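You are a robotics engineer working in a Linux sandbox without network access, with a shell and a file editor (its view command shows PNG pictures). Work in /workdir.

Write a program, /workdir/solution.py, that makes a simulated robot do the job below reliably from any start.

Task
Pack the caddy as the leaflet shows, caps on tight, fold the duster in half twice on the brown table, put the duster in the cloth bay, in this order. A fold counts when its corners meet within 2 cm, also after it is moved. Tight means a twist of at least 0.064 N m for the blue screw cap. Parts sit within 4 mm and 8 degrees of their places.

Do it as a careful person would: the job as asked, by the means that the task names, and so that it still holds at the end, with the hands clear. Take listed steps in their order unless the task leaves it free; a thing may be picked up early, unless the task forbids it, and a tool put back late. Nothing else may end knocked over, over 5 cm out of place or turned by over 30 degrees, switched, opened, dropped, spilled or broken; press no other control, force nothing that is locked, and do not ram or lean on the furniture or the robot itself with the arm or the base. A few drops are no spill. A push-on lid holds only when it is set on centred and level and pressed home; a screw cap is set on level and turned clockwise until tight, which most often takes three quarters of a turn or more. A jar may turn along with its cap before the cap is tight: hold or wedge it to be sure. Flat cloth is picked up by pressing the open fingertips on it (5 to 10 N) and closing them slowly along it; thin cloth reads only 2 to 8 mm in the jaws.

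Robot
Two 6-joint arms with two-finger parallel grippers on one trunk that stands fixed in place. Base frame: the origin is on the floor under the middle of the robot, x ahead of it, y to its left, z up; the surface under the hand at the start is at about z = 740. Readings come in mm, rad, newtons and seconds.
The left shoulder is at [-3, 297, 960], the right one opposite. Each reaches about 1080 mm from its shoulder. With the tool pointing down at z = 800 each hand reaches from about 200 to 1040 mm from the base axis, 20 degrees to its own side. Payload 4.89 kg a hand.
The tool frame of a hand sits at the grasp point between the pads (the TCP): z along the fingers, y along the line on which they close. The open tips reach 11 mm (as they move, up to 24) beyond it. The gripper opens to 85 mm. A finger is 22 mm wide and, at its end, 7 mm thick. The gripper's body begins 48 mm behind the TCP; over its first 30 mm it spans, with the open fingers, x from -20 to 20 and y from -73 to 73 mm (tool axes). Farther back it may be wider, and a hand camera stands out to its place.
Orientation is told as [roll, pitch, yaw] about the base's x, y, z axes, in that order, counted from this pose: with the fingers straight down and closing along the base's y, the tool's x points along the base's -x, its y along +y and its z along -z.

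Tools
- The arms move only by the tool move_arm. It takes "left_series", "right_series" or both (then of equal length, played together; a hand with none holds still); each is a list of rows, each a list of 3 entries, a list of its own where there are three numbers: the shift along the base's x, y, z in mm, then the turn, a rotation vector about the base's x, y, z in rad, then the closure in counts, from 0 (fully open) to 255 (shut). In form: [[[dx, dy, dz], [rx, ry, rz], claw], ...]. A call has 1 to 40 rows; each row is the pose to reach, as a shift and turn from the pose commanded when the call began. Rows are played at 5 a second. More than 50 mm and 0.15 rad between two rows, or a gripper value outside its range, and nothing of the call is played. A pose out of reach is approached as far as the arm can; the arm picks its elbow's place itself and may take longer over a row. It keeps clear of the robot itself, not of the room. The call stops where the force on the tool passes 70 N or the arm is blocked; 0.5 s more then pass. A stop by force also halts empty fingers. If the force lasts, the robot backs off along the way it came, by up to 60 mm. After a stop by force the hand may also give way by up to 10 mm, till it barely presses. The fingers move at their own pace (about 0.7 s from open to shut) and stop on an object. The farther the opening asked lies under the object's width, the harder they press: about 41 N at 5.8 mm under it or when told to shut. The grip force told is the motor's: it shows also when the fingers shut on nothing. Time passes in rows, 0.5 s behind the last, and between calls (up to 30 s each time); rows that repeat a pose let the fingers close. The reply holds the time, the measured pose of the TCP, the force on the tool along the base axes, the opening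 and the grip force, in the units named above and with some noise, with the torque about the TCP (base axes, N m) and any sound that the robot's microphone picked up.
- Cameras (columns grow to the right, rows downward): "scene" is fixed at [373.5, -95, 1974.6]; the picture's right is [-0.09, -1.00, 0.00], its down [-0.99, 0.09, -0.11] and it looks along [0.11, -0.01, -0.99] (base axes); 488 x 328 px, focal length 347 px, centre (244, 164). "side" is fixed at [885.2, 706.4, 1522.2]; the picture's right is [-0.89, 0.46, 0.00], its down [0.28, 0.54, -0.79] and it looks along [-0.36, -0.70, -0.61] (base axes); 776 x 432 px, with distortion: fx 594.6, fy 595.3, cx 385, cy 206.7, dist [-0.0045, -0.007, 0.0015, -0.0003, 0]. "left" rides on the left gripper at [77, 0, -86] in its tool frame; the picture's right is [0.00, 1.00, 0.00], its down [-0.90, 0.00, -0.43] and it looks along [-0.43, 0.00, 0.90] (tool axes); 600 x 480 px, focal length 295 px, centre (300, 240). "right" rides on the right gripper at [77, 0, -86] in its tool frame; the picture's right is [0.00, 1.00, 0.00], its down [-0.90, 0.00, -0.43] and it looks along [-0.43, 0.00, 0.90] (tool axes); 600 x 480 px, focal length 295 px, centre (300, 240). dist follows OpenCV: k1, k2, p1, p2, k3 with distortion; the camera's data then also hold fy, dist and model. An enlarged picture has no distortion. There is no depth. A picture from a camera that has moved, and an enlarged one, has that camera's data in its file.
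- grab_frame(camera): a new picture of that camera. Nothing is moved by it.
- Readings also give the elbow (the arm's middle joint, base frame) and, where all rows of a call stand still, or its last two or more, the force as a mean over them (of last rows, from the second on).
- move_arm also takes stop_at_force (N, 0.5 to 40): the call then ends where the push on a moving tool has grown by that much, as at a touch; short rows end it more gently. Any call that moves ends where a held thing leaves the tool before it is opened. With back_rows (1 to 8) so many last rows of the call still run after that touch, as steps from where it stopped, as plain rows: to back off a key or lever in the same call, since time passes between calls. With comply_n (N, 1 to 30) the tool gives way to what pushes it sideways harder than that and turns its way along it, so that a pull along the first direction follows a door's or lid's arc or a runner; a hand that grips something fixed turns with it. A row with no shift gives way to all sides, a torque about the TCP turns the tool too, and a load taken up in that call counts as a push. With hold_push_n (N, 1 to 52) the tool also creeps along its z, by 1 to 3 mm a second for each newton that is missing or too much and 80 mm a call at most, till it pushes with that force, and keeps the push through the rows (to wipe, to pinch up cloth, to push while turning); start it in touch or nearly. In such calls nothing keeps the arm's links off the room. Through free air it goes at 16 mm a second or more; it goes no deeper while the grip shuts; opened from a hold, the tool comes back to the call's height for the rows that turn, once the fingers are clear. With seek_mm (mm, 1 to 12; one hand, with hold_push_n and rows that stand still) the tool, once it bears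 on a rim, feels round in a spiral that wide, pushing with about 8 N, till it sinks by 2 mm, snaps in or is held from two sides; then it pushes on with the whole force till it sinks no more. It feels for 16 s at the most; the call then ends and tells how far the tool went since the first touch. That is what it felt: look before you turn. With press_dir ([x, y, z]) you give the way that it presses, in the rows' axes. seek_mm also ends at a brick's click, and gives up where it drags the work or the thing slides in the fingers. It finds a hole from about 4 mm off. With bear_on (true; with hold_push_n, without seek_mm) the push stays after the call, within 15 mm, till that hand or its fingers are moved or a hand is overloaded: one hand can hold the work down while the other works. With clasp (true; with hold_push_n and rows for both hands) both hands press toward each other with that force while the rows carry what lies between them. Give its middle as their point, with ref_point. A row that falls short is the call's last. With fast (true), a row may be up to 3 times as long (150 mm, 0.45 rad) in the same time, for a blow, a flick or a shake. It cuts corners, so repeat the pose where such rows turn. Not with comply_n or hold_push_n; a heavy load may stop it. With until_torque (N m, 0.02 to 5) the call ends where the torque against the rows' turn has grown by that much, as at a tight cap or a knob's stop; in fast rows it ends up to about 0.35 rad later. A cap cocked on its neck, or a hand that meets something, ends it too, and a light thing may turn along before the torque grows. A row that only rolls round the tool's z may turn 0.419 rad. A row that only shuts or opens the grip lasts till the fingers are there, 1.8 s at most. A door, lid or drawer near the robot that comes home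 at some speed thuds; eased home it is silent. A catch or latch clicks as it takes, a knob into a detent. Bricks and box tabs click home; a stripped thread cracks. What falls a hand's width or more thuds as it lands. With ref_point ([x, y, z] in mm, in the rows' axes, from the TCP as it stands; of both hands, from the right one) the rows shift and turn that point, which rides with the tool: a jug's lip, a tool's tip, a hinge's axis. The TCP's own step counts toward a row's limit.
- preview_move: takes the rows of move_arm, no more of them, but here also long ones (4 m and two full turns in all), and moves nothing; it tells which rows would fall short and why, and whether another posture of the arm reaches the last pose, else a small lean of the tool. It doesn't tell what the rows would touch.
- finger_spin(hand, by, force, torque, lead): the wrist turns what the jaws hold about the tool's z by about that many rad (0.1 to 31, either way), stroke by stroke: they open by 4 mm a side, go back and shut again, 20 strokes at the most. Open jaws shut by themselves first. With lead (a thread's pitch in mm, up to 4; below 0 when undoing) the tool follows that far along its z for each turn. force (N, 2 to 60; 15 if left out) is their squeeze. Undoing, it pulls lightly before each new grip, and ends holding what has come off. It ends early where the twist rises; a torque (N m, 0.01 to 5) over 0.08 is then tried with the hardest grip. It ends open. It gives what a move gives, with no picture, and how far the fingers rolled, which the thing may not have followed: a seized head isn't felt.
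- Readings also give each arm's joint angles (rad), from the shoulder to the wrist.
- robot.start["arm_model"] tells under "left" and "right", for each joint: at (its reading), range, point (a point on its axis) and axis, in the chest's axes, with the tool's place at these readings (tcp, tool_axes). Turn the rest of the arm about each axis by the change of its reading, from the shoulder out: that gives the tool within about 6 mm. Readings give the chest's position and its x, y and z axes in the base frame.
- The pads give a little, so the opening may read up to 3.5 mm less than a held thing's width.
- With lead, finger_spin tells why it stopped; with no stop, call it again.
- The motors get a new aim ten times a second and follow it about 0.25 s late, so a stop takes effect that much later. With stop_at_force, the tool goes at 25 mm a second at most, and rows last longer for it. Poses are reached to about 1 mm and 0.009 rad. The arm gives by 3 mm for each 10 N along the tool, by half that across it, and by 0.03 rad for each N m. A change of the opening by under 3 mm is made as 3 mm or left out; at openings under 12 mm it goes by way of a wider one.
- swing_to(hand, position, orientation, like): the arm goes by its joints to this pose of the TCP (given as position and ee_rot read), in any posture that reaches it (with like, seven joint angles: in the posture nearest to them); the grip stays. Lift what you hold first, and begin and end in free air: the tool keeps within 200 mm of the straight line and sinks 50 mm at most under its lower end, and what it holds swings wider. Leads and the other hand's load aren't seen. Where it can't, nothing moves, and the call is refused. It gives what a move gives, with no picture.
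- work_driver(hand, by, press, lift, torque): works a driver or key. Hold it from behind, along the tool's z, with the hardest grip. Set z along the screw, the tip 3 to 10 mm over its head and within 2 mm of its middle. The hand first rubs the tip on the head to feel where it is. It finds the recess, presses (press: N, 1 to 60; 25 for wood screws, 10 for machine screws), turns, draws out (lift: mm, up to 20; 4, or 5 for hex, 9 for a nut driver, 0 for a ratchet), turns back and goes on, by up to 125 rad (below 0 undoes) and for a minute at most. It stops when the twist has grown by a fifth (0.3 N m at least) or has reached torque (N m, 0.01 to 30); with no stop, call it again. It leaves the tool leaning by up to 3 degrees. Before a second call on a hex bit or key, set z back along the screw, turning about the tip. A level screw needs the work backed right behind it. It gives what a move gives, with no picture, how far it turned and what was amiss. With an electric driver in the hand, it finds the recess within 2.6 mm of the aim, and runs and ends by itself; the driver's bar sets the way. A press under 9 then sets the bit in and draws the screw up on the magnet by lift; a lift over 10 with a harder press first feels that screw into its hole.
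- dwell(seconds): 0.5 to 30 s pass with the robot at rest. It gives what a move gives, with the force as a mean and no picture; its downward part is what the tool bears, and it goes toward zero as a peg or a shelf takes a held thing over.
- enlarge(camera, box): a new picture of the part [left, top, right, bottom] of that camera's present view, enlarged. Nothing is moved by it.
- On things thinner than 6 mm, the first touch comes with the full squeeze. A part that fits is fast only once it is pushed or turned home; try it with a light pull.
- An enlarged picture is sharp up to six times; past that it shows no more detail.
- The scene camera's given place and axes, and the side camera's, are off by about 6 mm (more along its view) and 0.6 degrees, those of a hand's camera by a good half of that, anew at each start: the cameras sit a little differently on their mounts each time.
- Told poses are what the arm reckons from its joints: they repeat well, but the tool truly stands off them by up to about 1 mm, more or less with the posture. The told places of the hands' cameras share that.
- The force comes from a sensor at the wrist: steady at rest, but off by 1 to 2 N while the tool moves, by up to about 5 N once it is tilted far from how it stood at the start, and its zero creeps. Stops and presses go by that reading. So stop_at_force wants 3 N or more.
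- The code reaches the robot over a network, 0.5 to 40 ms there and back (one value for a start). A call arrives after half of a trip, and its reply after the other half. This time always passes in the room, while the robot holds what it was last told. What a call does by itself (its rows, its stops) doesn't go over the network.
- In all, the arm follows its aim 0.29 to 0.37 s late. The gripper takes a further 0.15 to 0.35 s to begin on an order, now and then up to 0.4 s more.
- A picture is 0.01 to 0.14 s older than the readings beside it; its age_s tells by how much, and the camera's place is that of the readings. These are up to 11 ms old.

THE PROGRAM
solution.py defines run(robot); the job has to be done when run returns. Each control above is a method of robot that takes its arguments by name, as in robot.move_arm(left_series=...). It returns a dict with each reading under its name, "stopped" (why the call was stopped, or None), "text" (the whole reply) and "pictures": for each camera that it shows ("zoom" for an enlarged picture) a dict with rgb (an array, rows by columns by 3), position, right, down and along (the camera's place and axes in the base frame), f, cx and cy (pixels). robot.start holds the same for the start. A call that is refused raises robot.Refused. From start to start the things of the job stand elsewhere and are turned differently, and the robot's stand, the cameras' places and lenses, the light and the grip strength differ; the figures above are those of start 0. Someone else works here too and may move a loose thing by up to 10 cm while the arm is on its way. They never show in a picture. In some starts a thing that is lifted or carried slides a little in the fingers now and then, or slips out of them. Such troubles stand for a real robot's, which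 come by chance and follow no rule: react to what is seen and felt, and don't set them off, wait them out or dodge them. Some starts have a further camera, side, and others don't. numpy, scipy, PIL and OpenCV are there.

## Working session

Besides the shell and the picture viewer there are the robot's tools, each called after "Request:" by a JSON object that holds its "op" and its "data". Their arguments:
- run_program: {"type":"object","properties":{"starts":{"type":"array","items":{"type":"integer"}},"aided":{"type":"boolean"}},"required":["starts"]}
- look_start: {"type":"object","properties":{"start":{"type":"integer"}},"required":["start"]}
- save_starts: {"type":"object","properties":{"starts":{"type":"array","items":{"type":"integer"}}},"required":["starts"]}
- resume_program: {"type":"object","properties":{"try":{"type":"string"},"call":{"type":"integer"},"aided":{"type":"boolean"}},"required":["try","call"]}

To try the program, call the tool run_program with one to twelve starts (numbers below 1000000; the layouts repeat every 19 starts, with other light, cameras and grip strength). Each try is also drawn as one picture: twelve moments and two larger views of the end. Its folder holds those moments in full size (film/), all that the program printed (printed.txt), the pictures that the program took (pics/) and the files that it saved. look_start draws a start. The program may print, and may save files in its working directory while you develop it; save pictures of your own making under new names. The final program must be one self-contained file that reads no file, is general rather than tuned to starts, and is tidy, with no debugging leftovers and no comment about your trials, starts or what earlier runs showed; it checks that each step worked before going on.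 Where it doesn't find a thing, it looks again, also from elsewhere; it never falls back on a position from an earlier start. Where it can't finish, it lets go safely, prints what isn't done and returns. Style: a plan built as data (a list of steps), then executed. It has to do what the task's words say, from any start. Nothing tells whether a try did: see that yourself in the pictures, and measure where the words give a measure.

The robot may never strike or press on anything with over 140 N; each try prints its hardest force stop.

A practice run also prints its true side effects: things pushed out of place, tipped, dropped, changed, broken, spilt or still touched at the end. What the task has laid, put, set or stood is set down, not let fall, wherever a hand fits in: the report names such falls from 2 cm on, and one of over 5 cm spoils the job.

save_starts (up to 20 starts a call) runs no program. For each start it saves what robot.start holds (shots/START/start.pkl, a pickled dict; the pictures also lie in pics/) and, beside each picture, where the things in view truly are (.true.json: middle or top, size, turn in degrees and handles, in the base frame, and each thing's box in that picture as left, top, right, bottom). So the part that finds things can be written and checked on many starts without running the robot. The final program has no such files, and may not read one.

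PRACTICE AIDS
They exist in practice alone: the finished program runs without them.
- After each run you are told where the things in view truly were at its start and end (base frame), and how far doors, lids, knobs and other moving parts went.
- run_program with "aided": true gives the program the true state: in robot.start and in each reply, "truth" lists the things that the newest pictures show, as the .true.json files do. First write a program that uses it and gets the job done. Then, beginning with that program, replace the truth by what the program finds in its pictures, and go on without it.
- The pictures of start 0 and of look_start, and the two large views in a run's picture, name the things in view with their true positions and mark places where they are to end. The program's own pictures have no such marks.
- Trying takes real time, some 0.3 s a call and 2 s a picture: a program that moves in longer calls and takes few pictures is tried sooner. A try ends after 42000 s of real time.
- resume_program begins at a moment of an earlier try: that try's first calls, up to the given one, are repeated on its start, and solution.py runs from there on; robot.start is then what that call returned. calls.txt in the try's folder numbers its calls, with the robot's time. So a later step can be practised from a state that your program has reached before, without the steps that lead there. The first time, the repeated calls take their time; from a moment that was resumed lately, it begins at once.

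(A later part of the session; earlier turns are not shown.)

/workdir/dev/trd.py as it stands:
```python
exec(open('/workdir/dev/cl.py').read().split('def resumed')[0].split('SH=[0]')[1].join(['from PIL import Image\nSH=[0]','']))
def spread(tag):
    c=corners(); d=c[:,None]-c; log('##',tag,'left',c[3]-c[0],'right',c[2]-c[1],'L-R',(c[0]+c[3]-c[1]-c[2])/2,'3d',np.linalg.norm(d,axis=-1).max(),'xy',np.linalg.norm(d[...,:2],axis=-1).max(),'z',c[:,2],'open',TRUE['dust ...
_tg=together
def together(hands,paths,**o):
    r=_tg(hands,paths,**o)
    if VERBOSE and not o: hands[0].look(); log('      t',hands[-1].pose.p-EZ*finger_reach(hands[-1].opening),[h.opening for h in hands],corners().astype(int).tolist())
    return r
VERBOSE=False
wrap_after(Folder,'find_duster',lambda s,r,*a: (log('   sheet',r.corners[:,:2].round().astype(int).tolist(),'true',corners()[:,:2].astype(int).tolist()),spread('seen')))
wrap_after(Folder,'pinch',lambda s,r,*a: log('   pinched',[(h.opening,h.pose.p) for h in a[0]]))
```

```bash
cd /workdir && cat src/70_duster.py dev/hx.py dev/h4.py
```

```text
# -------------------------------------------------------------------------------------- duster

@dataclass
class Sheet:
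    """The duster as seen from above: its outline on the table, and its four outermost corners."""
    outline: np.ndarray
    near_left: np.ndarray
    near_right: np.ndarray
    far_right: np.ndarray
    far_left: np.ndarray

    @property
    def corners(self):
        return np.array([self.near_left, self.near_right, self.far_right, self.far_left])

    @property
    def middle(self):
        return self.corners.mean(axis=0)

    @property
    def ahead(self):
        return (self.far_left + self.far_right - self.near_left - self.near_right) / 2

    @property
    def leftward(self):
        return (self.far_left + self.near_left - self.far_right - self.near_right) / 2

    def edge(self, point, outward):
        """Where a finger's track through a point leaves the cloth."""
        offsets = self.outline - point
        on_track = np.abs(offsets @ np.cross(EZ, outward)) < PAD_HALF_WIDTH
        return point + outward * (offsets[on_track] @ outward).max()


def sheet_in(view, table, height):
    """The duster in a picture, or None unless all of it shows."""
    mask = cv2.morphologyEx(view.mask("yellow").astype(np.uint8), cv2.MORPH_OPEN, np.ones((2, 2), np.uint8))
    mask &= view.mask("yellow")
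    contours = cv2.findContours(cv2.morphologyEx(mask, cv2.MORPH_CLOSE, np.ones((5, 5), np.uint8)),
                                cv2.RETR_EXTERNAL, cv2.CHAIN_APPROX_NONE)[0]
    if not contours:
        return None
    outline = view.on_level(max(contours, key=cv2.contourArea)[:, 0] + 0.5, table.p[2] + height)
    middle, size, angle = cv2.minAreaRect(table.into(outline)[:, :2].astype(np.float32))
    if min(size) < 60 or not view.sees(outline + 4 * unit(outline - outline.mean(axis=0))).all():
        return None
    outline[:, 2] = table.p[2]
    yaw = (angle + 45) % 90 - 45
    return Sheet(outline, *(outline[np.argmax(outline @ table.R @ heading(yaw + a))] for a in (135, -135, -45, 45)))


def together(hands, paths, **options):
    """Take one hand or both along paths of equal length. Gives the reason of a stop, or None."""
    reply = hands[0].robot.move_arm(**{h.name + "_series": h.rows(path) for h, path in zip(hands, paths)}, **options)
    for hand in hands:
        hand.read(reply)
    return reply["stopped"]


def shift_together(hands, shift, step, rest=1):
    count = max(1, math.ceil(1.5 * norm(shift) / step))
    shares = np.r_[smooth(np.arange(1, count + 1) / count), np.ones(rest)]
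    return together(hands, [[hand.pose.shifted(s * shift) for s in shares] for hand in hands])


def mirrored(point, origin, normal):
    return point - 2 * np.dot(point - origin, normal) * normal


@dataclass
class Pinch:
    opening: float    # of the jaws as they are set on the cloth
    beyond: float     # the outer finger stands this far beyond the cloth's edge
    short: float      # the pinch is laid down this far short of its place, as the hem springs out
    height: float     # of the fingertips as they let go
    release: float    # opening as they let go
    sweep: float      # they then move on by this much, to turn the hem over


FIRST_FOLD = Pinch(36, 4, 10, 16, 16, 45)
SECOND_FOLD = Pinch(42, 4, 26, 20, 20, 52)
CARRY = Pinch(56, 2, 0, 8, 40, 0)
PRESS = 7.0
INSET = 62.0


class Folder(Packer):
    """Folds the duster and lays it in the cloth bay."""

    def __init__(self, robot):
        super().__init__(robot)
        self.sheet = None

    def find_duster(self, distance, height=1.0):
        """Measure the duster from above, from farther off if need be."""
        target = self.table.out((-80, 440, 0)) if self.sheet is None else self.sheet.middle
        for more, yaw in ((0, 0), (90, 0), (140, 30), (140, -40)):
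            self.travel(self.viewpoint(target, distance + more, yaw, 8), opening=85, rest=3)
            self.sheet = sheet_in(self.right.look(), self.table, height)
            if self.sheet is not None:
                return self.sheet
        raise Failed("the duster was not found")

    def pinch(self, hands, edges, inward, how, sides):
        """Pinch up the cloth at points of its edge, each with a hand whose camera is to that side of the way inward."""
        tools = []
        for hand, edge, side in zip(hands, edges, sides):
            x = side * np.cross(EZ, inward)
            R = np.c_[x, np.cross(-EZ, x), -EZ]
            tools.append(Pose(edge + inward * (how.opening / 2 - how.beyond) + EZ * (finger_reach(how.opening) + 8), R))
        for hand, tool in reversed(list(zip(hands, tools))):
            self.travel(tool.raised(70), how.opening, hand, rest=0)
        shift_together(hands, -70 * EZ, 25, 2)
        for _ in range(2):
            together(hands, [[hand.pose] * 7 for hand in hands], hold_push_n=PRESS)
            if min(hand.force[2] for hand in hands) > PRESS - 3:
                break
        claws = np.r_[np.linspace(hands[0].claw, 255, 10), 255, 255]
        rows = [[(inward * min(i / 9, 1) * (how.opening / 2 + 1)).tolist(), [0, 0, 0], int(claw)] for i, claw in enumerate(claws)]
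        reply = self.robot.move_arm(**{hand.name + "_series": rows for hand in hands}, hold_push_n=PRESS)
        for hand in hands:
            hand.read(reply)
            hand.claw = 255

    def turn_over(self, hands, origin, inward, how):
        """Carry the pinched edge over a crease through origin, lay it down, and stroke its hem flat."""
        paths = []
        for hand in hands:
            start = hand.pose
            goal = mirrored(start.p, origin, inward) - inward * how.short
            goal[2] = self.table_z + finger_reach(0) + how.height
            paths.append([Pose(start.p + (goal - start.p) * smooth(t) + EZ * 100 * math.sin(math.pi * t) ** 0.9, start.R)
                          for t in np.linspace(0, 1, 24)[1:]])
        together(hands, paths)
        for hand in hands:
            hand.claw = hand.counts(how.release)
        shift_together(hands, 0 * EZ, 1, 4)
        shift_together(hands, inward * how.sweep, 8)
        shift_together(hands, 90 * EZ, 35, 0)

    def first_fold(self):
        sheet = self.find_duster(450)
        self.back = max(self.back, self.table.into(sheet.far_right)[0] + 22)
        across = unit(sheet.leftward)
        inward = -unit(unit(sheet.ahead) + np.cross(across, EZ))
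        edges = [sheet.edge(p, -inward) for p in (sheet.far_left - INSET * across, sheet.far_right + INSET * across)]
        hands = [self.left, self.right]
        self.pinch(hands, edges, inward, FIRST_FOLD, (-1, 1))
        self.turn_over(hands, sheet.middle, inward, FIRST_FOLD)
        self.park_left()

    def second_fold(self):
        sheet = self.find_duster(380, 4)
        inward = unit(sheet.near_right - sheet.near_left)
        edge = sheet.edge((sheet.near_left + sheet.far_left) / 2, -inward)
        self.pinch([self.right], [edge], inward, SECOND_FOLD, (-1,))
        self.turn_over([self.right], (sheet.near_left + sheet.near_right) / 2, inward, SECOND_FOLD)

    def stow(self):
        hand, sheet = self.right, self.find_duster(300, 8)
        inward = unit(sheet.ahead)
        edge = sheet.edge((sheet.near_left + sheet.near_right) / 2, -inward)
        length = np.dot(sheet.edge(sheet.middle, inward) - edge, inward)
        self.pinch([hand], [edge], inward, CARRY, (1,))
        trail = length - CARRY.opening
        start = hand.pose
        hand.follow([start.shifted(trail * (inward * (1 - math.cos(a)) * 0.7 + EZ * math.sin(a)) + EZ * 60 * a / (math.pi / 2))
                     for a in smooth(np.linspace(0, 1, 12)[1:]) * math.pi / 2])
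        bay = self.caddy @ Pose(CADDY.BAY)
        ahead = bay.R[:, 0]
        end = Pose(bay.p + ahead * (length / 2 - trail) + EZ * (finger_reach(0) + CARRY.height), swing(inward, ahead) @ start.R)
        hand.go(end.shifted(ahead * (trail + 10) + EZ * (hand.pose.p[2] - end.p[2])), rest=3, step=25)
        hand.go(end.shifted(ahead * (trail + 10) + EZ * (trail + 5)), end.shifted(ahead * trail * 0.5 + EZ * trail * 0.7), end, rest=1, step=20)
        hand.set_opening(CARRY.release)
        hand.go(hand.pose.raised(120))
exec(open('/workdir/dev/trd.py').read())
import json,glob
def layout():
    for s in range(19):
        for f in glob.glob(f'/workdir/shots/{s}/pics/*.true.json'):
            d=json.load(open(f))
            for t in (d if isinstance(d,list) else d.get('things',d)):
                if t['name']=='duster' and np.abs(np.array(t['own_corners'])-corners()).max()<2.5: return s
def quick(st):
    st.find_caddy(); st.calibrate_camera(); st.wall=-255; st.front=-310; st.far_end=622
    for n,p in st.parts.items():
        t=TRUE.get(TN[n])
        if t and p.stands: p.pose=Pose(np.r_[t['centre'][:2],740.])
def peek(st,tag,cam='left',off=60,m=130):
    snap(st.robot,cam,[st.right.pose.out(EZ*off)] if cam=='left' else None,tag,m); c=corners(); d=c[:,None]-c
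    log('##',tag,'3d %.0f'%np.linalg.norm(d,axis=-1).max(),'p',np.linalg.norm(c[[0,1]]-c[[3,2]],axis=1).round(),'c0',c[0].astype(int).tolist(),'rel',(c[1:]-c[0]).astype(int).tolist(),'top',TRUE['duster']['top_z'],'w',st.left.opening,st.right.opening,'tip',(st.right.pose.p-EZ*finger_reach(st.right.opening)).round())
def axes(d,side):
    x=side*np.cross(EZ,d); return np.c_[x,np.cross(-EZ,x),-EZ]
def gather(st,hands,points,d,sides,W,shift=0,F=7,top=6,z=None):
    tools=[Pose(np.r_[p[:2],st.table_z+finger_reach(W)+(top if z is None else z)],axes(d,s)) for p,s in zip(points,sides)]
    for h,t in reversed(list(zip(hands,tools))): st.travel(t.raised(70),W,h,rest=0)
    shift_together(hands,-70*EZ,25,2); o=dict(hold_push_n=F) if z is None else {}
    for _ in range(3 if o else 0):
        together(hands,[[h.pose]*6 for h in hands],**o)
        if min(h.force[2] for h in hands)>F-2: break
    n=int(W/7)+3; claws=np.r_[np.linspace(hands[0].claw,255,n+1)[1:],255,255]
    rows=[[(d*min(i/(n-1),1)*shift+(0 if o else EZ*(finger_reach(W*max(0,1-(i+1)/n))-finger_reach(W)))).tolist(),[0,0,0],int(k)] for i,k in enumerate(claws)]
    r=st.robot.move_arm(**{h.name+'_series':rows for h in hands},**o)
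    for h in hands: h.read(r); h.claw=255
    log('closed',[(h.opening,round(h.pose.p[2]-23.8-st.table_z,1)) for h in hands])
def track(hands,centre,R,path,rest=0):
    """hands ride on a frame; path: list of Pose of the frame"""
    rel=[Pose(centre,R).inverse()@h.pose for h in hands]; path=path+[path[-1]]*rest
    while path:
        s=together(hands,[[x@r for x in path[:40]] for r in rel]); path=path[40:]
        if s: log('STOP',s); return s
def seg(a,b,step=25,ts=.1):
    r=rotvec(b.R@a.R.T); n=max(1,math.ceil(1.5*max(norm(b.p-a.p)/step,norm(r)/ts)))
    return [Pose(a.p+s*(b.p-a.p),turn(s*r)@a.R) for s in smooth(np.arange(1,n+1)/n)]
def tips(hands): return np.mean([h.pose.p for h in hands],0)-EZ*finger_reach(0)
def lay(st,hands,d,L,end,way,drag=45,zend=5,wopen=24,sweep=22,tag='',arc=0,cam='left',clear=20):
    """d: present direction that is to become way"""
    c=tips(hands); now=Pose(c); M=turn(EZ*math.atan2(np.cross(d,way)[2],d@way))
    up=Pose(np.r_[(c-d*arc)[:2],max(c[2],end[2])+L+clear+arc*.3])
    track(hands,c,np.eye(3),seg(now,up,22),1); peek(st,tag+'up',cam,100)
    c=tips(hands); first=Pose(end-way*(L+drag)+EZ*(L+4),M); over=first.raised(c[2]-first.p[2])
    ts=np.linspace(0,1,17)[1:]; tot=L+drag
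    path=seg(Pose(c),over,30)+[over]*2+seg(over,first,15)
    path+=[Pose(end-way*tot*(1-s)+EZ*(zend+(L+4-zend)*(1-s)**.8),M) for s in smooth(ts)]
    track(hands,c,np.eye(3),path,1); peek(st,tag+'down',cam,20)
    for h in hands: h.claw=h.counts(wopen)
    shift_together(hands,0*EZ,1,4)
    if sweep: shift_together(hands,way*sweep,7)
    shift_together(hands,90*EZ,35,0); peek(st,tag+'free',cam,110)
REF=[None]
def peek(st,tag,cam=None,off=60,m=130,way=None):
    if cam: snap(st.robot,cam,[st.right.pose.out(EZ*off)] if cam=='left' else None,tag,m)
    else: st.right.look()
    c=corners(); d=c[:,None]-c; way=-EY if way is None else way; B=np.c_[np.cross(way,EZ),way,EZ]
    log('##',tag,'3d %.0f'%np.linalg.norm(d,axis=-1).max(),'rel',((c[1:]-c[0])@B).round().astype(int).tolist(),'z0',int(c[0,2]),'top',int(TRUE['duster']['top_z']),'w',st.right.opening)
def flip(st,hands,origin,d,shorts,h,release,sweep,H=100):
    paths=[]
    for hand,short in zip(hands,shorts):
        a=hand.pose; g=mirrored(a.p,origin,d)-d*short; g[2]=st.table_z+finger_reach(0)+h
        paths.append([Pose(a.p+(g-a.p)*smooth(t)+EZ*H*math.sin(math.pi*t)**.9,a.R) for t in np.linspace(0,1,24)[1:]])
    s=together(hands,paths); s and log('STOP',s)
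    for hand in hands: hand.claw=hand.counts(release)
    shift_together(hands,0*EZ,1,4); shift_together(hands,d*sweep,8); shift_together(hands,90*EZ,35,0)
def fold1(st,away=False,shorts=(14,20),inset=62,W=36):
    sh=st.find_duster(450); st.back=max(st.back,st.table.into(sh.far_right)[0]+30)
    across=unit(sh.leftward); d=unit(unit(sh.ahead)+np.cross(across,EZ))*(1 if away else -1)
    l,r=(sh.near_left,sh.near_right) if away else (sh.far_left,sh.far_right)
    pts=[sh.edge(p,-d)+d*(W/2-3) for p in (l-inset*across,r+inset*across)]
    hands=[st.left,st.right]; gather(st,hands,pts,d,(1,-1) if away else (-1,1),W,shift=W/2+1)
    flip(st,hands,sh.middle,d,shorts,16,16,45); st.park_left(); st.away=away
def closeup(st,tag,p,yaw=0,lean=8,way=None,dist=230):
    st.travel(st.viewpoint(p,dist,yaw,lean),85,rest=3); st.right.look(); st.right.look_at(np.array([p]),55)
    c=corners(); d=c[:,None]-c; way=-EY if way is None else way; B=np.c_[np.cross(way,EZ),way,EZ]
    log('##',tag,'3d %.0f'%np.linalg.norm(d,axis=-1).max(),'rel1',((c[[2,3,0]]-c[1])@B).round().astype(int).tolist(),'z1',int(c[1,2]),'top',int(TRUE['duster']['top_z']))
def peek(st,tag,way):
    st.right.look(); c=corners(); d=c[:,None]-c; B=np.c_[np.cross(way,EZ),way,EZ]
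    log('##',tag,'3d %.0f'%np.linalg.norm(d,axis=-1).max(),'rel1',((c[[2,3,0]]-c[1])@B).round().astype(int).tolist(),'z1',int(c[1,2]),'top',int(TRUE['duster']['top_z']),'w',st.right.opening)
exec(open('/workdir/dev/hx.py').read())
def follow_all(hands,paths,**o):
    while paths[0]:
        s=together(hands,[p[:40] for p in paths],**o); paths=[p[40:] for p in paths]
        if s: log('STOP',s); return s
def preslide(st,over=35,F=6,inset=55):
    sh=st.find_duster(450); st.size=(norm(sh.ahead),norm(sh.leftward)); st.over=over; log('size',st.size); T=st.table
    a,l=unit(sh.ahead),unit(sh.leftward); hands=[st.left,st.right]; deep=over+14
    src=[sh.near_left-l*inset+a*deep,sh.near_right+l*inset+a*deep]; v0=st.far_end-14-inset
    dst=[T.out((st.front+14,v,0)) for v in (v0,v0-norm(src[0]-src[1]))]
    tools=[Pose(p+EZ*(finger_reach(0)+5),axes(-T.R[:,0],s)) for p,s in zip(src,(-1,1))]
    for h,t in reversed(list(zip(hands,tools))): st.travel(t.raised(70),0,h,rest=0)
    shift_together(hands,-70*EZ,25,2); together(hands,[[h.pose]*6 for h in hands],hold_push_n=F)
    n=math.ceil(max(norm(q-p) for p,q in zip(src,dst))/7); S=np.r_[smooth(np.arange(1,n+1)/n),1]
    follow_all(hands,[[h.pose.shifted(s*(q-p)) for s in S] for h,p,q in zip(hands,src,dst)],hold_push_n=F)
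    shift_together(hands,90*EZ,25,0); st.park_left()
def fold1(st,shorts=(14,20),inset=62,W=36):
    sh=st.find_duster(450); log('## slid',st.table.into(corners()).round().astype(int).tolist())
    across=unit(sh.far_left-sh.far_right); d=np.cross(EZ,across); l,r=sh.far_left,sh.far_right
    pts=[sh.edge(p,-d)+d*(W/2-3) for p in (l-inset*across,r+inset*across)]
    hands=[st.left,st.right]; gather(st,hands,pts,d,(-1,1),W,shift=W/2+1); st.crease=(l+r)/2+d*st.size[0]/2; st.d1=d
    flip(st,hands,st.crease,d,shorts,16,16,45); st.park_left()
def fold2(st,W=42,inset=80,short=26,sweep=52,h=20,rel=20,H=100):
    sh=st.find_duster(380,4); c=corners(); log('## f1 left',c[3]-c[0],'right',c[2]-c[1],'z',c[:,2])
    d=np.cross(EZ,st.d1); m=st.crease+st.d1*(st.size[0]/2-inset); a,b=sh.edge(m,-d),sh.edge(m,d)
    gather(st,[st.right],[a+d*(W/2-3)],d,(-1,),W,shift=W/2+1)
    flip(st,[st.right],(a+b)/2,d,[short],h,rel,sweep,H); closeup(st,'f2',b+st.d1*50-d*30,way=d); log('  c1',st.table.into(corners()[1]))
def stow(st,tilt=50,az=90,out=23,depth=30,bite=24,W=60,mode='low',rot=90,H=90,lean=0):
    sh=st.find_duster(300,4); h=st.right; T=st.table; loc=T.into(sh.outline); near=loc[(loc[:,0]>st.front-10)&(loc[:,0]<st.front+20)]; ve=near[:,1].min(); log('ve',ve)
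    sn,cs=math.sin(math.radians(tilt)),math.cos(math.radians(tilt))
    z=T.R@heading(az)*sn-EZ*cs; x=np.cross(EZ,T.R@heading(az)); R=np.c_[x,np.cross(z,x),z]; low=R[:,1]*(-1 if R[2,1]>0 else 1)
    at=lambda p,w: Pose(T.out(p)-z*finger_reach(w)-low*w/2,R); u=st.front-out
    st.travel(at((u,ve-25,90),W),W,rest=0)
    s=h.go(at((u,ve-25,10),W),step=25) or h.creep(-EZ*(depth+10),5,6); log('down',s,h.force)
    s=h.go(at((u,ve+bite*sn,-depth),W),step=12,rest=1); peek(st,'under',-EY)
    h.go(at((u,ve+bite*sn,-2),W),step=12,rest=1); peek(st,'raised',-EY)
    ws=np.r_[np.linspace(W,0,9)[1:],0,0]
    h.play([h.rows([at((u,ve+bite*sn,-2),max(w,4))])[0][:2]+[h.counts(w)] for w in ws]); h.claw=255; peek(st,'closed',-EY)
    bay=st.caddy@Pose(CADDY.BAY); M=bay.R@turn(EZ*math.radians(rot)); g=M@unit([1,1,0])
    tip=lambda p,R: Pose(p-R[:,2]*finger_reach(0),R); c=h.pose.out(EZ*finger_reach(0))
    end=bay.p-M@np.array([80-(st.over-out),76-bite,0])+EZ*10
    R0=turn(EX*math.radians(lean))@turn(EY*0)@DOWN; R1=M@R0
    if mode=='low':
        p1=c+T.R@np.array([0,-40,H]); p2=end+g*230+EZ*(H-10); p3=end+g*60+EZ*(H-35)
        h.go(tip(c+EZ*30,R),tip(p1,T.R@R0),step=20); peek(st,'up',-EY)
        if rot==90: h.go(tip(p2,R1),step=16); peek(st,'mid',-EY)
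        h.go(tip(p3,R1),step=16); h.go(tip(end,R1),step=12,rest=1)
    else:
        L=195; h.go(tip(c+EZ*30,R),tip(c+T.R@np.array([70,70,L+50]),T.R@R0),step=20); peek(st,'up',-EY)
        tot=L+H; first=end+g*tot+EZ*(L+25); h.go(tip(first+EZ*15,R1),step=25,rest=2); peek(st,'mid',-EY)
        h.follow([tip(end+g*tot*(1-s)+EZ*(L+25)*(1-s)**.9,R1) for s in smooth(np.linspace(0,1,27)[1:])]+[tip(end,R1)])
    peek(st,'down',-EY); h.set_opening(16); h.go(h.pose.shifted(-M[:,1]*8),step=8); h.go(h.pose.raised(140))
    st.travel(st.viewpoint(bay.p,300,0,8),85); peek(st,'end',-EY); log('  open',TRUE['duster']['lies_open'],bay.into(TRUE['duster']['centre']))
def run(robot):
    st=Folder(Spy(robot)); s=layout(); V=eval(open('/workdir/dev/variant').read())[s]; log(s,V)
    try:
        quick(st); save(st,'state_%03d'%NCALL[0])
        for f,v in zip((preslide,fold1,fold2,stow),V): log('=====',f.__name__); f(st,**v); save(st,'state_%03d'%NCALL[0])
    finally: done(st)
```

```bash
cd /workdir && cat src/50_station.py src/90_plan.py; cat dev/hooks.py dev/tr.py dev/resume.py dev/trd.py dev/e5.py dev/vv.py; cat dev/variant; cat tools/lg.sh
```

```text
# ------------------------------------------------------------------------- what is where, and room

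WALL_GAP = 8.0          # between the table's right edge and the wall
LEAFLET_SLOPE = 0.35    # the leaflet stands behind the caddy and leans back by this much
LEAFLET_HEIGHT = 270.0
REST_HEIGHT = 19.0      # axis of a brush on the brush rest
REST_MIDDLE = 55.0      # from a brush's end to the middle between the rest's two cradles
ARM_RADIUS = 50.0
ROOMY = 10.0            # clearance beyond this is worth nothing more
#                    point looked at (caddy frame), distance, yaw, lean
CALIBRATION_VIEWS = [((0, -60, 24), 290, 0, 0), ((0, -60, 24), 240, -150, 10), ((0, -100, 24), 230, -90, -25),
                     ((0, -60, 24), 220, 0, -20), ((0, -100, 24), 230, 90, 30), ((-60, 100, 24), 350, 0, 0)]
SURVEY_VIEWS = [((-150, -70, 0), 380, 0, 5), ((-150, 190, 0), 380, 0, 5), ((-150, -60, 0), 360, -90, -10),
                ((-40, -60, 0), 400, 0, 10), ((-100, 330, 0), 420, 0, 0), ((-200, 60, 0), 330, 60, 15)]
CADDY_VIEWS = [((0, -20, 24), 400, 0, 10), ((0, 40, 24), 400, 60, 15)]


class Station:
    """Both hands, and what is known of the table and the things on it."""

    def __init__(self, robot):
        self.robot = robot
        self.left, self.right = Hand(robot, "left"), Hand(robot, "right")
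        self.parts = make_parts()
        self.caddy = None
        self.table = None               # a frame on the table, where the caddy first stood
        self.wall = -CADDY.HALF_Y - 60  # the wall's y in that frame, until it is measured
        self.front, self.far_end = -CADDY.HALF_X - 230, 600.0  # the table's front and left edges, likewise
        self.back = CADDY.HALF_X + 4    # the leaflet's foot is at least this far back

    @property
    def table_z(self):
        return self.table.p[2]

    def things(self, but=()):
        return [(p.shape, p.pose) for name, p in self.parts.items() if p.pose is not None and name not in but]

    def screens(self, pose, *but):
        """The things that may hide something at a pose."""
        return [(s, p) for s, p in self.things(but) + [(CADDY, self.caddy)] if norm((p.p - pose.p)[:2]) < 260]

    def on_table(self, points, margin):
        u, v, _ = np.moveaxis(self.table.into(points), -1, 0)
        return (u > self.front + margin) & (v > self.wall + WALL_GAP + margin) & (v < self.far_end - margin)

    def room_distance(self, points):
        """Distance of points from the wall and from the space that the leaflet may take."""
        u, v, h = np.moveaxis(self.table.into(points), -1, 0)
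        face = (self.back + LEAFLET_SLOPE * np.minimum(h, LEAFLET_HEIGHT) - u) * 0.94
        return np.minimum(v - self.wall, np.maximum(face, np.maximum(h - LEAFLET_HEIGHT, v - 350)))

    def distance(self, points, but=()):
        nearest = np.minimum(self.room_distance(points), CADDY.distance(self.caddy.into(points)))
        for shape, pose in self.things(but):
            nearest = np.minimum(nearest, shape.distance(pose.into(points)))
        return nearest

    def clearance(self, hand, poses, opening, but=(), load=None):
        """Free room round the hand, its arm and its load (points in the tool frame) at each pose."""
        p, R = np.array([x.p for x in poses]), np.array([x.R for x in poses])

        def placed(points):
            return p[:, None] + np.einsum("nij,kj->nki", R, points)

        fingers = finger_points(opening) if load is None else np.vstack([finger_points(opening), load])
        balls = gripper_balls(opening)
        centres = placed(balls[:, :3])
        body = np.minimum(self.distance(centres, but), centres[..., 2] - self.table_z) - balls[:, 3]
        arm, _, easy = hand.posture(p, R)
        arm = np.minimum(self.distance(arm, but), arm[..., 2] - self.table_z - 80) - ARM_RADIUS
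        tips = self.distance(placed(fingers), but) + 2
        return np.where(easy, np.minimum(np.minimum(tips.min(axis=1), body.min(axis=1)), arm.min(axis=1)), -99.0)

    def route(self, hand, goal, opening, but=(), load=None, least_rise=0.0):
        """Corners of a way to goal: up, across at the least height that is free, and down."""
        start, away = hand.pose, self.table.R[:, 1]
        ends = min(self.clearance(hand, [start, goal], opening, but, load).min(), 14.0)
        low, high = sorted((start.p[2], goal.p[2]))
        levels = [(high + least_rise + rise, rise) for rise in (0, 25, 50, 80, 120, 160)]
        levels += [(z, 400 + high - z) for z in np.arange(high - 50, max(low + least_rise, self.table_z + 170), -50)]
        best, best_room = None, -np.inf
        for (z, _), aside in sorted(itertools.product(levels, (0, 50, 110, 180)), key=lambda way: way[0][1] + way[1]):
            up, over = (x.raised(z - x.p[2]) for x in (start, goal))
            corners = [up, up.shifted(away * aside), over.shifted(away * aside), over, goal]
            across = [x for a, b in zip(corners[:3], corners[1:4]) for x in hand.path(a, b, 20.0)]
            room = self.clearance(hand, across, opening, but, load)
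            from_end = np.min([[norm(x.p - e.p) + 150 * norm(rotvec(x.R @ e.R.T)) for x in across] for e in (up, over)], axis=0)
            room = (room - np.minimum(14.0, ends - 1 + from_end / 10)).min()
            if room > best_room:
                best, best_room = corners, room
            if room >= 0:
                break
        if best_room < -9:
            raise Failed("no free way for the hand")
        return [b for a, b in zip([start] + best, best) if norm(a.p - b.p) + 100 * norm(a.R - b.R) > 0.5] or [goal]

    def travel(self, goal, opening=None, hand=None, rest=2):
        """Take an empty hand to a pose."""
        hand = hand or self.right
        stopped = hand.go(*self.route(hand, goal, max(hand.opening, opening or 0)), opening=opening, rest=rest, step=45)
        if stopped:
            raise Failed(f"the {hand.name} hand did not get there: {stopped}")

    def viewpoint(self, target, distance, yaw, lean):
        """A pose of the right hand, clear of the room, whose camera has the target above the fingers."""
        R = self.table.R @ tool_axes(yaw, lean)
        eye = target - distance * R @ CAMERA_ON_HAND.R @ unit([0, -0.17, 1])
        pose = Pose(eye - R @ CAMERA_ON_HAND.p, R)
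        pose = pose.raised(max(0.0, self.table_z + 175 - pose.p[2]))
        shifts = sorted(itertools.product((0, -40, -80, -130, 50), range(0, 150, 20), (0, 30, 60)), key=norm)
        poses = [pose.shifted(self.table.R @ s) for s in shifts]
        room = self.clearance(self.right, poses, 85.0)
        return poses[int(np.argmax(np.minimum(room, 15)))]

    def look_from(self, target, distance, yaw, lean):
        self.travel(self.viewpoint(self.table.out(target), distance, yaw, lean), opening=85)
        return self.right.look()

    # ---- the caddy and the table

    def spot_caddy(self, pictures):
        """The caddy's rough pose from the first picture that shows all of it."""
        for picture in pictures:
            view = View(picture)
            count, labels, stats, _ = cv2.connectedComponentsWithStats(view.mask("teal").astype(np.uint8))
            for label in 1 + np.argsort(-stats[1:, cv2.CC_STAT_AREA])[:3]:
                mask = cv2.morphologyEx((labels == label).astype(np.uint8), cv2.MORPH_OPEN, np.ones((3, 3), np.uint8))
                pixels = np.argwhere(mask)[:, ::-1] + 0.5
                if len(pixels) < 200:
                    continue
                middle, size, angle = cv2.minAreaRect(view.on_level(pixels, TABLE_Z + 20)[:, :2].astype(np.float32))
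                if abs(max(size) - 2 * CADDY.HALF_Y - 8) < 30 and abs(min(size) - 2 * CADDY.HALF_X - 8) < 35:
                    yaw = (angle + (90 if size[0] > size[1] else 0) + 90) % 180 - 90
                    return Pose(np.array([*middle, TABLE_Z]), turn(EZ * math.radians(yaw)))
        return None

    def park_left(self):
        hand = self.left
        high = max(hand.pose.p[2], TABLE_Z + 330)
        hand.go(hand.pose.raised(high - hand.pose.p[2]), Pose(np.array([420.0, 380.0, high]), DOWN), opening=85, step=45)

    def find_caddy(self):
        pictures = self.robot.start["pictures"]
        self.caddy = self.spot_caddy([pictures[c] for c in ("scene", "right", "side", "left") if c in pictures])
        self.park_left()
        for x, y in ((400, -380), (520, -300), (420, -150)):
            if self.caddy is None:
                self.right.go(Pose(np.array([x, y, TABLE_Z + 380]), DOWN), rest=2)
                self.caddy = self.spot_caddy([self.robot.grab_frame(camera=c)["pictures"][c] for c in ("right", "scene")])
        if self.caddy is None:
            raise Failed("the caddy was not found")
        self.table = self.caddy

    def calibrate_camera(self):
        """Measure the caddy's pose and the right camera's true mount, from several sides and one touch."""
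        hand, sightings, span = self.right, [], 28
        deck = [(x, y, CADDY.DECK_Z) for x in (-CADDY.HALF_X, CADDY.HALF_X) for y in (-CADDY.HALF_Y, CADDY.DIVIDE_Y)]
        for target, *where in CALIBRATION_VIEWS:
            self.travel(self.viewpoint(self.caddy.out(target), *where), opening=85, rest=4)
            view = hand.look_at(self.caddy.out(deck), span)
            middle = self.caddy.out(np.mean(deck, axis=0))
            pose, _ = fit([view], CADDY, self.caddy, [slide(EX, span), slide(EY, span), tip(EZ, span / 7)], pivot=middle)
            pose, quality = fit([view], CADDY, pose, [slide(EX, 3), slide(EY, 3), slide(EZ, 6), tip(EZ, 0, 2),
                                                     tip(EX, 0, 1), tip(EY, 0, 1)], pivot=middle)
            if quality > 0.45:
                sightings.append((view, *edge_matches(view, CADDY, pose)))
                hand.mount, self.caddy, _ = calibrate(sightings, self.caddy)
                self.table, span = self.caddy, 14
        if len(sightings) < 3:
            raise Failed("the caddy could not be measured")
        spot = self.caddy @ Pose(CADDY.BARE_DECK + EZ * (finger_reach(0) + 7), DOWN)
        self.travel(spot.raised(40), opening=0, rest=0)
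        hand.go(spot, step=20)
        touched = hand.creep(-14 * EZ, 1.0, 3.5)
        deck_z = hand.pose.p[2] - finger_reach(0) if touched else None
        hand.go(spot.raised(60))
        hand.mount, self.caddy, misfit = calibrate(sightings, self.caddy, deck_z)
        self.table = self.caddy
        if misfit > 1.0:
            raise Failed("the views of the caddy disagree")

    def follow_caddy(self, pose):
        """Take a new pose of the caddy, and of what stands in it."""
        for part in self.parts.values():
            if part.packed:
                part.pose = pose @ self.caddy.inverse() @ part.pose
        self.caddy = pose

    def caddy_in_place(self, view, others):
        """Whether the caddy's floor shows in a picture where it should."""
        points = self.caddy.out(CADDY.TOP)
        seen = view.sees(points, others)
        return seen.sum() < 10 or view.shows("teal", points[seen]).mean() > 0.8

    def find_caddy_again(self):
        """Measure the caddy anew from above, after it has been moved."""
        for where in CADDY_VIEWS:
            self.travel(self.viewpoint(self.table.out(where[0]), *where[1:]))
            view, best = self.right.look(), (self.caddy, 0.0)
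            shifts = np.array([(x, y, 0.0) for x in range(-130, 131, 6) for y in range(-130, 131, 6)])
            for angle in (0, -8, 8, -16, 16):
                start = Pose(self.caddy.p, turn(EZ * math.radians(angle)) @ self.caddy.R)
                cover = view.shows("teal", start.out(CADDY.TOP) + shifts[:, None]).mean(axis=1)
                freedoms = [slide(EX, 14), slide(EY, 14), tip(EZ, 5)]
                best = max(best, fit([view], CADDY, start.shifted(shifts[np.argmax(cover)]), freedoms), key=lambda f: f[1])
            if best[1] > 0.45:
                return self.follow_caddy(best[0])
        raise Failed("the caddy was not found")

    def measure_table(self, views):
        """Find the table's front edge and its right edge, behind which the wall stands."""
        def edge(us, vs, axis, values):
            points = self.table.out(np.stack(np.broadcast_arrays(us[:, None], vs, 0.0), axis=-1))
            seen = [view.sees(points) for view in views]
            brown = sum((s & view.shows("brown", points)).sum(axis=axis) for s, view in zip(seen, views))
            on_table = np.flatnonzero(brown > 0.25 * sum(s.sum(axis=axis) for s in seen) + 2)
            return values[on_table[-1]] if len(on_table) else values[0]

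        us, vs = np.arange(-CADDY.HALF_X - 30, -420, -1.0), np.arange(-CADDY.HALF_Y - 30, -380, -1.0)
        self.front = edge(us, np.arange(-200.0, 300, 10), 1, us)
        self.far_end = edge(np.arange(self.front + 20, 0, 8), np.arange(300.0, 800, 2), 0, np.arange(300.0, 800, 2))
        self.wall = edge(np.arange(self.front + 20, 100, 8), vs, 0, vs) - WALL_GAP

    # ---- the parts

    def postures(self, part, standing):
        """The ways a part can rest: (axes, offset of its foot from the spot on the floor under its middle)."""
        if standing:
            return [(np.eye(3), np.zeros(3))]
        shape = part.shape
        heights = [shape.radius] if part.stands else [REST_HEIGHT, part.width / 2 + 1]
        return [(frame_along(heading(a)), EZ * h - heading(a) * shape.height / 2) for a in range(0, 360, 10) for h in heights]

    def refine(self, name, views, pose, span):
        """Fit a resting part near a pose. Gives the pose and a score from its edges and colours."""
        shape, others = self.parts[name].shape, self.screens(pose, name)
        freedoms = [slide(EX, span), slide(EY, span)] + ([] if pose.axis[2] > 0.7 else [tip(EZ, min(span, 6))])
        pose, quality = fit(views, shape, pose, freedoms, others, pivot=pose.out(EZ * shape.height / 2))
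        colour, shown = colour_match(views, shape, pose.p[None], pose.R, others)
        return pose, float(quality * colour[0] * min(1.0, shown[0] / 0.5))

    def search(self, name, views, standing):
        """Look for a part all over the table. Gives its pose or None."""
        part = self.parts[name]
        shape, others = part.shape, self.things([name])
        for view in views if "slate" in shape.colours else ():  # wall, floor and gripper are as dark as the part
            points = view.on_level(view.pixels(), self.table_z)
            view.mask("slate")[~(self.on_table(points, 5) & view.sees(points))] = False
        spots = np.stack(np.broadcast_arrays(np.arange(self.front + 8, CADDY.HALF_X + 10, 4)[:, None],
                                             np.arange(self.wall + 22, self.far_end, 4), 0.0), axis=-1).reshape(-1, 3)
        spots = self.table.out(spots)
        spots[:, 2] += CADDY.floor(self.caddy.into(spots))
        postures = self.postures(part, standing)
        middles = spots + postures[0][1] + postures[0][0][:, 2] * shape.height / 2
        likely = np.any([view.sees(middles) & view.shows(c, middles) for view in views for c in set(shape.skin[3])], axis=0)
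        for other, pose in others:
            likely &= other.distance(pose.into(middles)) > 0.6 * float(shape.radius_at(shape.height / 2))
        spots = spots[likely]
        if not len(spots):
            return None
        scores = np.array([colour_match(views, shape, spots + offset, R)[0] for R, offset in postures])
        heights = np.array([offset[2] for _, offset in postures])
        best, best_score = None, 0.3
        for _ in range(8):
            i, j = np.unravel_index(np.argmax(scores), scores.shape)
            if scores[i, j] < max(0.4, best_score):
                break
            scores[np.ix_(heights == heights[i], np.linalg.norm(spots - spots[j], axis=1) < 10)] = 0
            pose, score = self.refine(name, views, Pose(spots[j] + postures[i][1], postures[i][0]), 7)
            if score > best_score:
                best, best_score = pose, score
        return best

    def survey(self):
        """Find the caddy, the wall and all the parts."""
        self.find_caddy()
        self.calibrate_camera()
        views = [self.look_from(*where) for where in SURVEY_VIEWS[:3]]
        self.measure_table(views)
        for name, part in self.parts.items():
            part.pose = self.search(name, views, part.stands)
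        for name, part in self.parts.items():
            if part.pose is None:
                self.find_again(name)

    def find_again(self, name):
        """Look for a part from one place after another, also for one that has fallen over."""
        part = self.parts[name]
        part.pose, views = None, []
        for where in SURVEY_VIEWS:
            views = views[-2:] + [self.look_from(*where)]
            for standing in (part.stands, not part.stands):
                if part.pose is None and len(views) > 1:
                    part.pose = self.search(name, views, standing)
            if part.pose is not None:
                return
        raise Failed(f"the {name} was not found")

    def gone(self, view):
        """The loose parts that should show in a picture where they were, and don't."""
        names = []
        for name, part in self.parts.items():
            if part.pose is not None and not part.packed:
                colour, shown = colour_match([view], part.shape, part.pose.p[None], part.pose.R, self.things([name]))
                if shown[0] > 0.6 and colour[0] < 0.35:
                    names.append(name)
        return names



# ---------------------------------------------------------------------------------------- plan

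CONTAINERS = {"swab tube": "far right", "polish jar": "middle right", "dust blower": "middle left",
              "spray can": "near right", "dropper bottle": "near left"}

#       what is to be done, the method that does it, its arguments
PLAN = [
    ("find the things", "survey", ()),
    ("make room for the hand", "make_room", (CONTAINERS,)),
    *((f"stand the {name} in its pocket", "seat", (name, seat)) for name, seat in CONTAINERS.items()),
    ("press the green cap on the swab tube", "push_cap", ("green cap", "swab tube", 66.0)),
    ("press the red cap on the spray can", "push_cap", ("red cap", "spray can", 83.0)),
    ("screw the blue cap on the dropper bottle", "screw_cap", ("blue cap", "dropper bottle", 75.0)),
    ("stand the black brush in the right socket", "seat", ("black brush", "right socket")),
    ("stand the blue brush in the left socket", "seat", ("blue brush", "left socket")),
]

# ======================= development hooks (not part of the final program)
import pickle, time, functools, os
np.set_printoptions(precision=2,suppress=True,linewidth=170)
TN={'dropper bottle':'dropper bottle','spray can':'red spray can','dust blower':'dust blower','polish jar':'polish jar','swab tube':'swab tube','blue cap':'blue screw cap','red cap':'red snap cap','green cap':'green push cap','blue brush':'soft dusting brush','black brush':'stiff flux brush'}
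LOG=open('log.txt','w'); TRUE={}; NCALL=[0]; NOW=[0.0]; T0=time.time(); DUMP=[]
def log(*a):
    print('[%d %.0fs]'%(NCALL[0],NOW[0]),*[('%.2f'%x if isinstance(x,(float,np.floating)) else x) for x in a],file=LOG,flush=True)
class Spy:
    def __init__(s,r):
        pickle.dump(r.start,open('start.pkl','wb')); s.r=r; s.start=r.start; s.Refused=r.Refused; s.note(r.start)
    def note(s,r):
        for t in r.get('truth') or []: TRUE[t['name']]=t
        NOW[0]=r.get('time_s',NOW[0])
    def __getattr__(s,n):
        def call(**k):
            r=getattr(s.r,n)(**k); NCALL[0]+=1; s.note(r)
            opts={a:b for a,b in k.items() if 'series' not in a and a not in('camera','box')}
            extra=[l for l in r['text'].split('\n') if l and not l.startswith(('left_','right_','chest','time_s','right joints','left joints','taken','stopped','head pan')) and 'times; it has' not in l]
            if opts or r['stopped'] or extra:
                h='left' if 'left_series' in k and 'right_series' not in k else 'right'
                log('   ',n,opts,'->',(r['stopped'] or '').replace('the force on the tool changed by as much as was asked; the commanded pose now','TOUCH')[:110],extra or '',*([np.array(r[h+'_position']),'F',np.array(r[h+'_force']),'Tz',r[h+'_wrist_torque'][2],'w',r[h+'_opening']] if h+'_position' in r else []))
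            return r
        return call
def brief(x):
    if isinstance(x,Pose): return 'P(%s ax %s)'%(x.p,x.axis)
    if isinstance(x,(float,np.floating)): return '%.2f'%x
    if isinstance(x,(tuple,list)): return '('+', '.join(brief(y) for y in x[:6])+')'
    if isinstance(x,View): return 'view'
    if isinstance(x,(Hand,Station,Lathe,Caddy,Part)): return getattr(x,'name','.')
    return str(x)[:90]
def trace(cls,*names):
    for n in names:
        def wrap(f,n=n):
            @functools.wraps(f)
            def g(*a,**k):
                t=time.process_time()
                try: r=f(*a,**k)
                except Exception as e: log(n,[x for x in a if isinstance(x,str)],'RAISED',repr(e)); raise
                nm=[x for x in a if isinstance(x,str)]; tr=TRUE.get(TN.get(nm[0])) if nm else None
                log(n,*nm,'->',brief(r),('true %s t%s'%(tr['centre'],tr['tilt']) if tr else ''),'(%.1fs)'%(time.process_time()-t) if time.process_time()-t>1 else '')
                return r
            return g
        if cls is None: globals()[n]=wrap(globals()[n])
        else: setattr(cls,n,wrap(getattr(cls,n)))
def vdict(v):
    return dict(rgb=cv2.imencode('.png',v.rgb)[1],position=v.told.p,right=v.told.R[:,0],down=v.told.R[:,1],along=v.told.R[:,2],f=v.focal[0],cx=v.centre[0],cy=v.centre[1],cam=(v.camera.p,v.camera.R),hand=v.hand and (v.hand.p,v.hand.R),w=v.opening,call=getattr(v,'call',0),corners=TRUE.get('duster',{}).get('own_corners'))
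VIEWS={}
_vi=View.__init__
def _init(s,*a,**k):
    _vi(s,*a,**k); s.call=NCALL[0]; VIEWS[s.call]=vdict(s)
View.__init__=_init
_fit=fit
def fit(views,shape,pose,freedoms,others=(),pivot=None):
    r=_fit(views,shape,pose,freedoms,others,pivot)
    if len(views)==1 and views[0].focal[0]>296:
        v=views[0]; im=(255*(v.rgb/255.)**.75).astype(np.uint8)
        for u in v.project(visible_contour(v,shape,r[0],others)[0]): cv2.circle(im,(int(u[0]),int(u[1])),1,(0,255,255),-1)
        cv2.putText(im,'q%.2f'%r[1],(5,470),0,.6,(255,255,0),2); cv2.imwrite('fit_%03d_%s.jpg'%(v.call,'c' if shape is CADDY else '%d'%shape.height),im[...,::-1])
    return r
def save(st,tag='state'):
    pickle.dump(dict(caddy=st.caddy and (st.caddy.p,st.caddy.R),table=st.table and (st.table.p,st.table.R),wall=st.wall,front=st.front,far_end=st.far_end,mount=st.right.mount,parts={n:(p.pose and (p.pose.p,p.pose.R),p.packed) for n,p in st.parts.items()}),open(tag+'.pkl','wb'))
def done(st):
    save(st); pickle.dump(VIEWS,open('views.pkl','wb')); log('END real %.0fs'%(time.time()-T0))
def report(st):
    log('caddy',st.caddy.p,'yaw',math.degrees(rotvec(st.caddy.R)[2]),'wall',st.wall,'mount',st.right.mount,'true bay',TRUE.get('cloth bay',{}).get('top'))
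    for n,p in st.parts.items():
        t=TRUE.get(TN[n]); c=None if p.pose is None else p.pose.out(EZ*p.shape.height/2)
        log('  ',n,c,'err',None if c is None or not t else c-t['centre'])
trace(Station,'find_again','find_caddy_again'); trace(Packer,'confirm','press_on','tighten','recover','move_to_stopover')
def wrap_after(cls,n,f):
    o=getattr(cls,n)
    def g(s,*a,**k):
        r=o(s,*a,**k); f(s,r,*a); return r
    setattr(cls,n,g)
def tru(s,n,po):
    t=TRUE.get(TN[n]); return '%s t%s'%(po.out(EZ*s.parts[n].shape.height/2)-t['centre'],t['tilt']) if t else None
wrap_after(Packer,'look_again_at_hold',lambda s,r,*a: log('   hold',s.held,brief(s.right.pose@s.hold),'err',tru(s,s.held,s.right.pose@s.hold)))
wrap_after(Packer,'fit_held',lambda s,r,*a: log('      fit_held',a[2],r[0].p-a[1].p,'%.1fdeg'%degrees_between(r[0].axis,a[1].axis),r[1]))
wrap_after(Station,'follow_caddy',lambda s,r,*a: log('   caddy',s.caddy.p))
wrap_after(Packer,'note_hold',lambda s,r,*a: log('   held',s.held,'w',s.right.opening,'tool',brief(s.right.pose),'hold',brief(s.hold),'err',tru(s,s.held,s.right.pose@s.hold)))
wrap_after(Packer,'lower_onto',lambda s,r,*a: log('   lowered: above',s.above(a[0])))
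wrap_after(Station,'gone',lambda s,r,*a: r and log('   GONE',r))
wrap_after(Station,'caddy_in_place',lambda s,r,*a: r or log('   CADDY NOT IN PLACE'))
wrap_after(Station,'refine',lambda s,r,*a: len(a[1])==1 and log('   refine',a[0],'score',r[1],'err',tru(s,a[0],r[0])))
def restore(robot,run,tag,cls=None):
    s=int(run.split('start')[1]); spy=Spy(robot); first=pickle.load(open(f'/workdir/shots/{s%19}/start.pkl','rb')) if s<19 else pickle.load(open(f'/workdir/runs/{run}/start.pkl','rb'))
    if 'right_position' not in robot.start: now=robot.dwell(seconds=0.5)
    else: now=robot.start
    spy.start={**first,**{k:v for k,v in now.items() if k!='pictures'}}
    st=(cls or Packer)(spy); d=pickle.load(open(f'/workdir/runs/{run}/{tag}.pkl','rb'))
    st.caddy=Pose(*d['caddy']); st.table=Pose(*d.get('table',d['caddy'])); st.wall=d['wall']; st.right.mount=d['mount']; st.front=d.get('front',-316); st.far_end=d.get('far_end',622)
    for n,(po,pk) in d['parts'].items(): st.parts[n].pose=po and Pose(*po); st.parts[n].packed=pk
    return st
exec(open('/workdir/dev/cl.py').read().split('def resumed')[0].split('SH=[0]')[1].join(['from PIL import Image\nSH=[0]','']))
def spread(tag):
    c=corners(); d=c[:,None]-c; log('##',tag,'left',c[3]-c[0],'right',c[2]-c[1],'L-R',(c[0]+c[3]-c[1]-c[2])/2,'3d',np.linalg.norm(d,axis=-1).max(),'xy',np.linalg.norm(d[...,:2],axis=-1).max(),'z',c[:,2],'open',TRUE['duster']['lies_open'],'top',TRUE['duster']['top_z'])
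_tg=together
def together(hands,paths,**o):
    r=_tg(hands,paths,**o)
    if VERBOSE and not o: hands[0].look(); log('      t',hands[-1].pose.p-EZ*finger_reach(hands[-1].opening),[h.opening for h in hands],corners().astype(int).tolist())
    return r
VERBOSE=False
wrap_after(Folder,'find_duster',lambda s,r,*a: (log('   sheet',r.corners[:,:2].round().astype(int).tolist(),'true',corners()[:,:2].astype(int).tolist()),spread('seen')))
wrap_after(Folder,'pinch',lambda s,r,*a: log('   pinched',[(h.opening,h.pose.p) for h in a[0]]))
import traceback
def run(robot):
    st=Packer(Spy(robot))
    try:
        for what,m,a in PLAN:
            for k in range(3):
                try:
                    log('=====',what); getattr(st,m)(*a); save(st,'state_%03d'%NCALL[0]); break
                except Failed as e:
                    log('FAILED',e); print('FAILED',what,e); st.recover()
            else: break
            if m=='survey': report(st)
    finally: done(st)
# vv.py tag cols w runs... : montage of the views logged under '## tag'
import sys,re; exec(open('/workdir/dev/lib.py').read())
ims=[];ks=[]
for run in sys.argv[4:]:
    vs=pickle.load(open(f'/workdir/runs/{run}/views.pkl','rb'))
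    for tag in sys.argv[1].split(','):
        for l in open(f'/workdir/runs/{run}/log.txt'):
            m=re.match(r'\[(\d+) .*## '+tag+' ',l)
            if m and int(m[1]) in vs: ims.append((255*(cv2.imdecode(vs[int(m[1])]['rgb'],1)/255.)**.8).astype(np.uint8)); ks.append(run[4:]+' '+tag)
mont(ims,'/workdir/view/b.png',int(sys.argv[2]),int(sys.argv[3]),ks)
{0:[dict(over=35),{},{},dict()],
4:[dict(over=45),{},{},dict(depth=36,W=70,out=24,mode='hang',rot=90,H=40)],
3:[dict(over=30),{},{},dict(tilt=40,out=16,mode='hang',rot=0,H=40)],
7:[dict(over=40),{},{},dict(tilt=40,az=100,depth=34,W=74,H=120)],
}
#!/bin/bash
# lg.sh run [from] [to]
sed 's/ ax \[0\. 0\. 1\.\]//g; s/, .press_dir.: \[0, 0, -1\]//; s/stopped in row [0-9]* (right hand): //; s/  */ /g' /workdir/runs/$1/log.txt | awk -v a=${2:-0} -v b=${3:-9999} '{n=substr($1,2)+0; if(n>=a&&n<=b)print}' | cut -c1-${W:-210}
```

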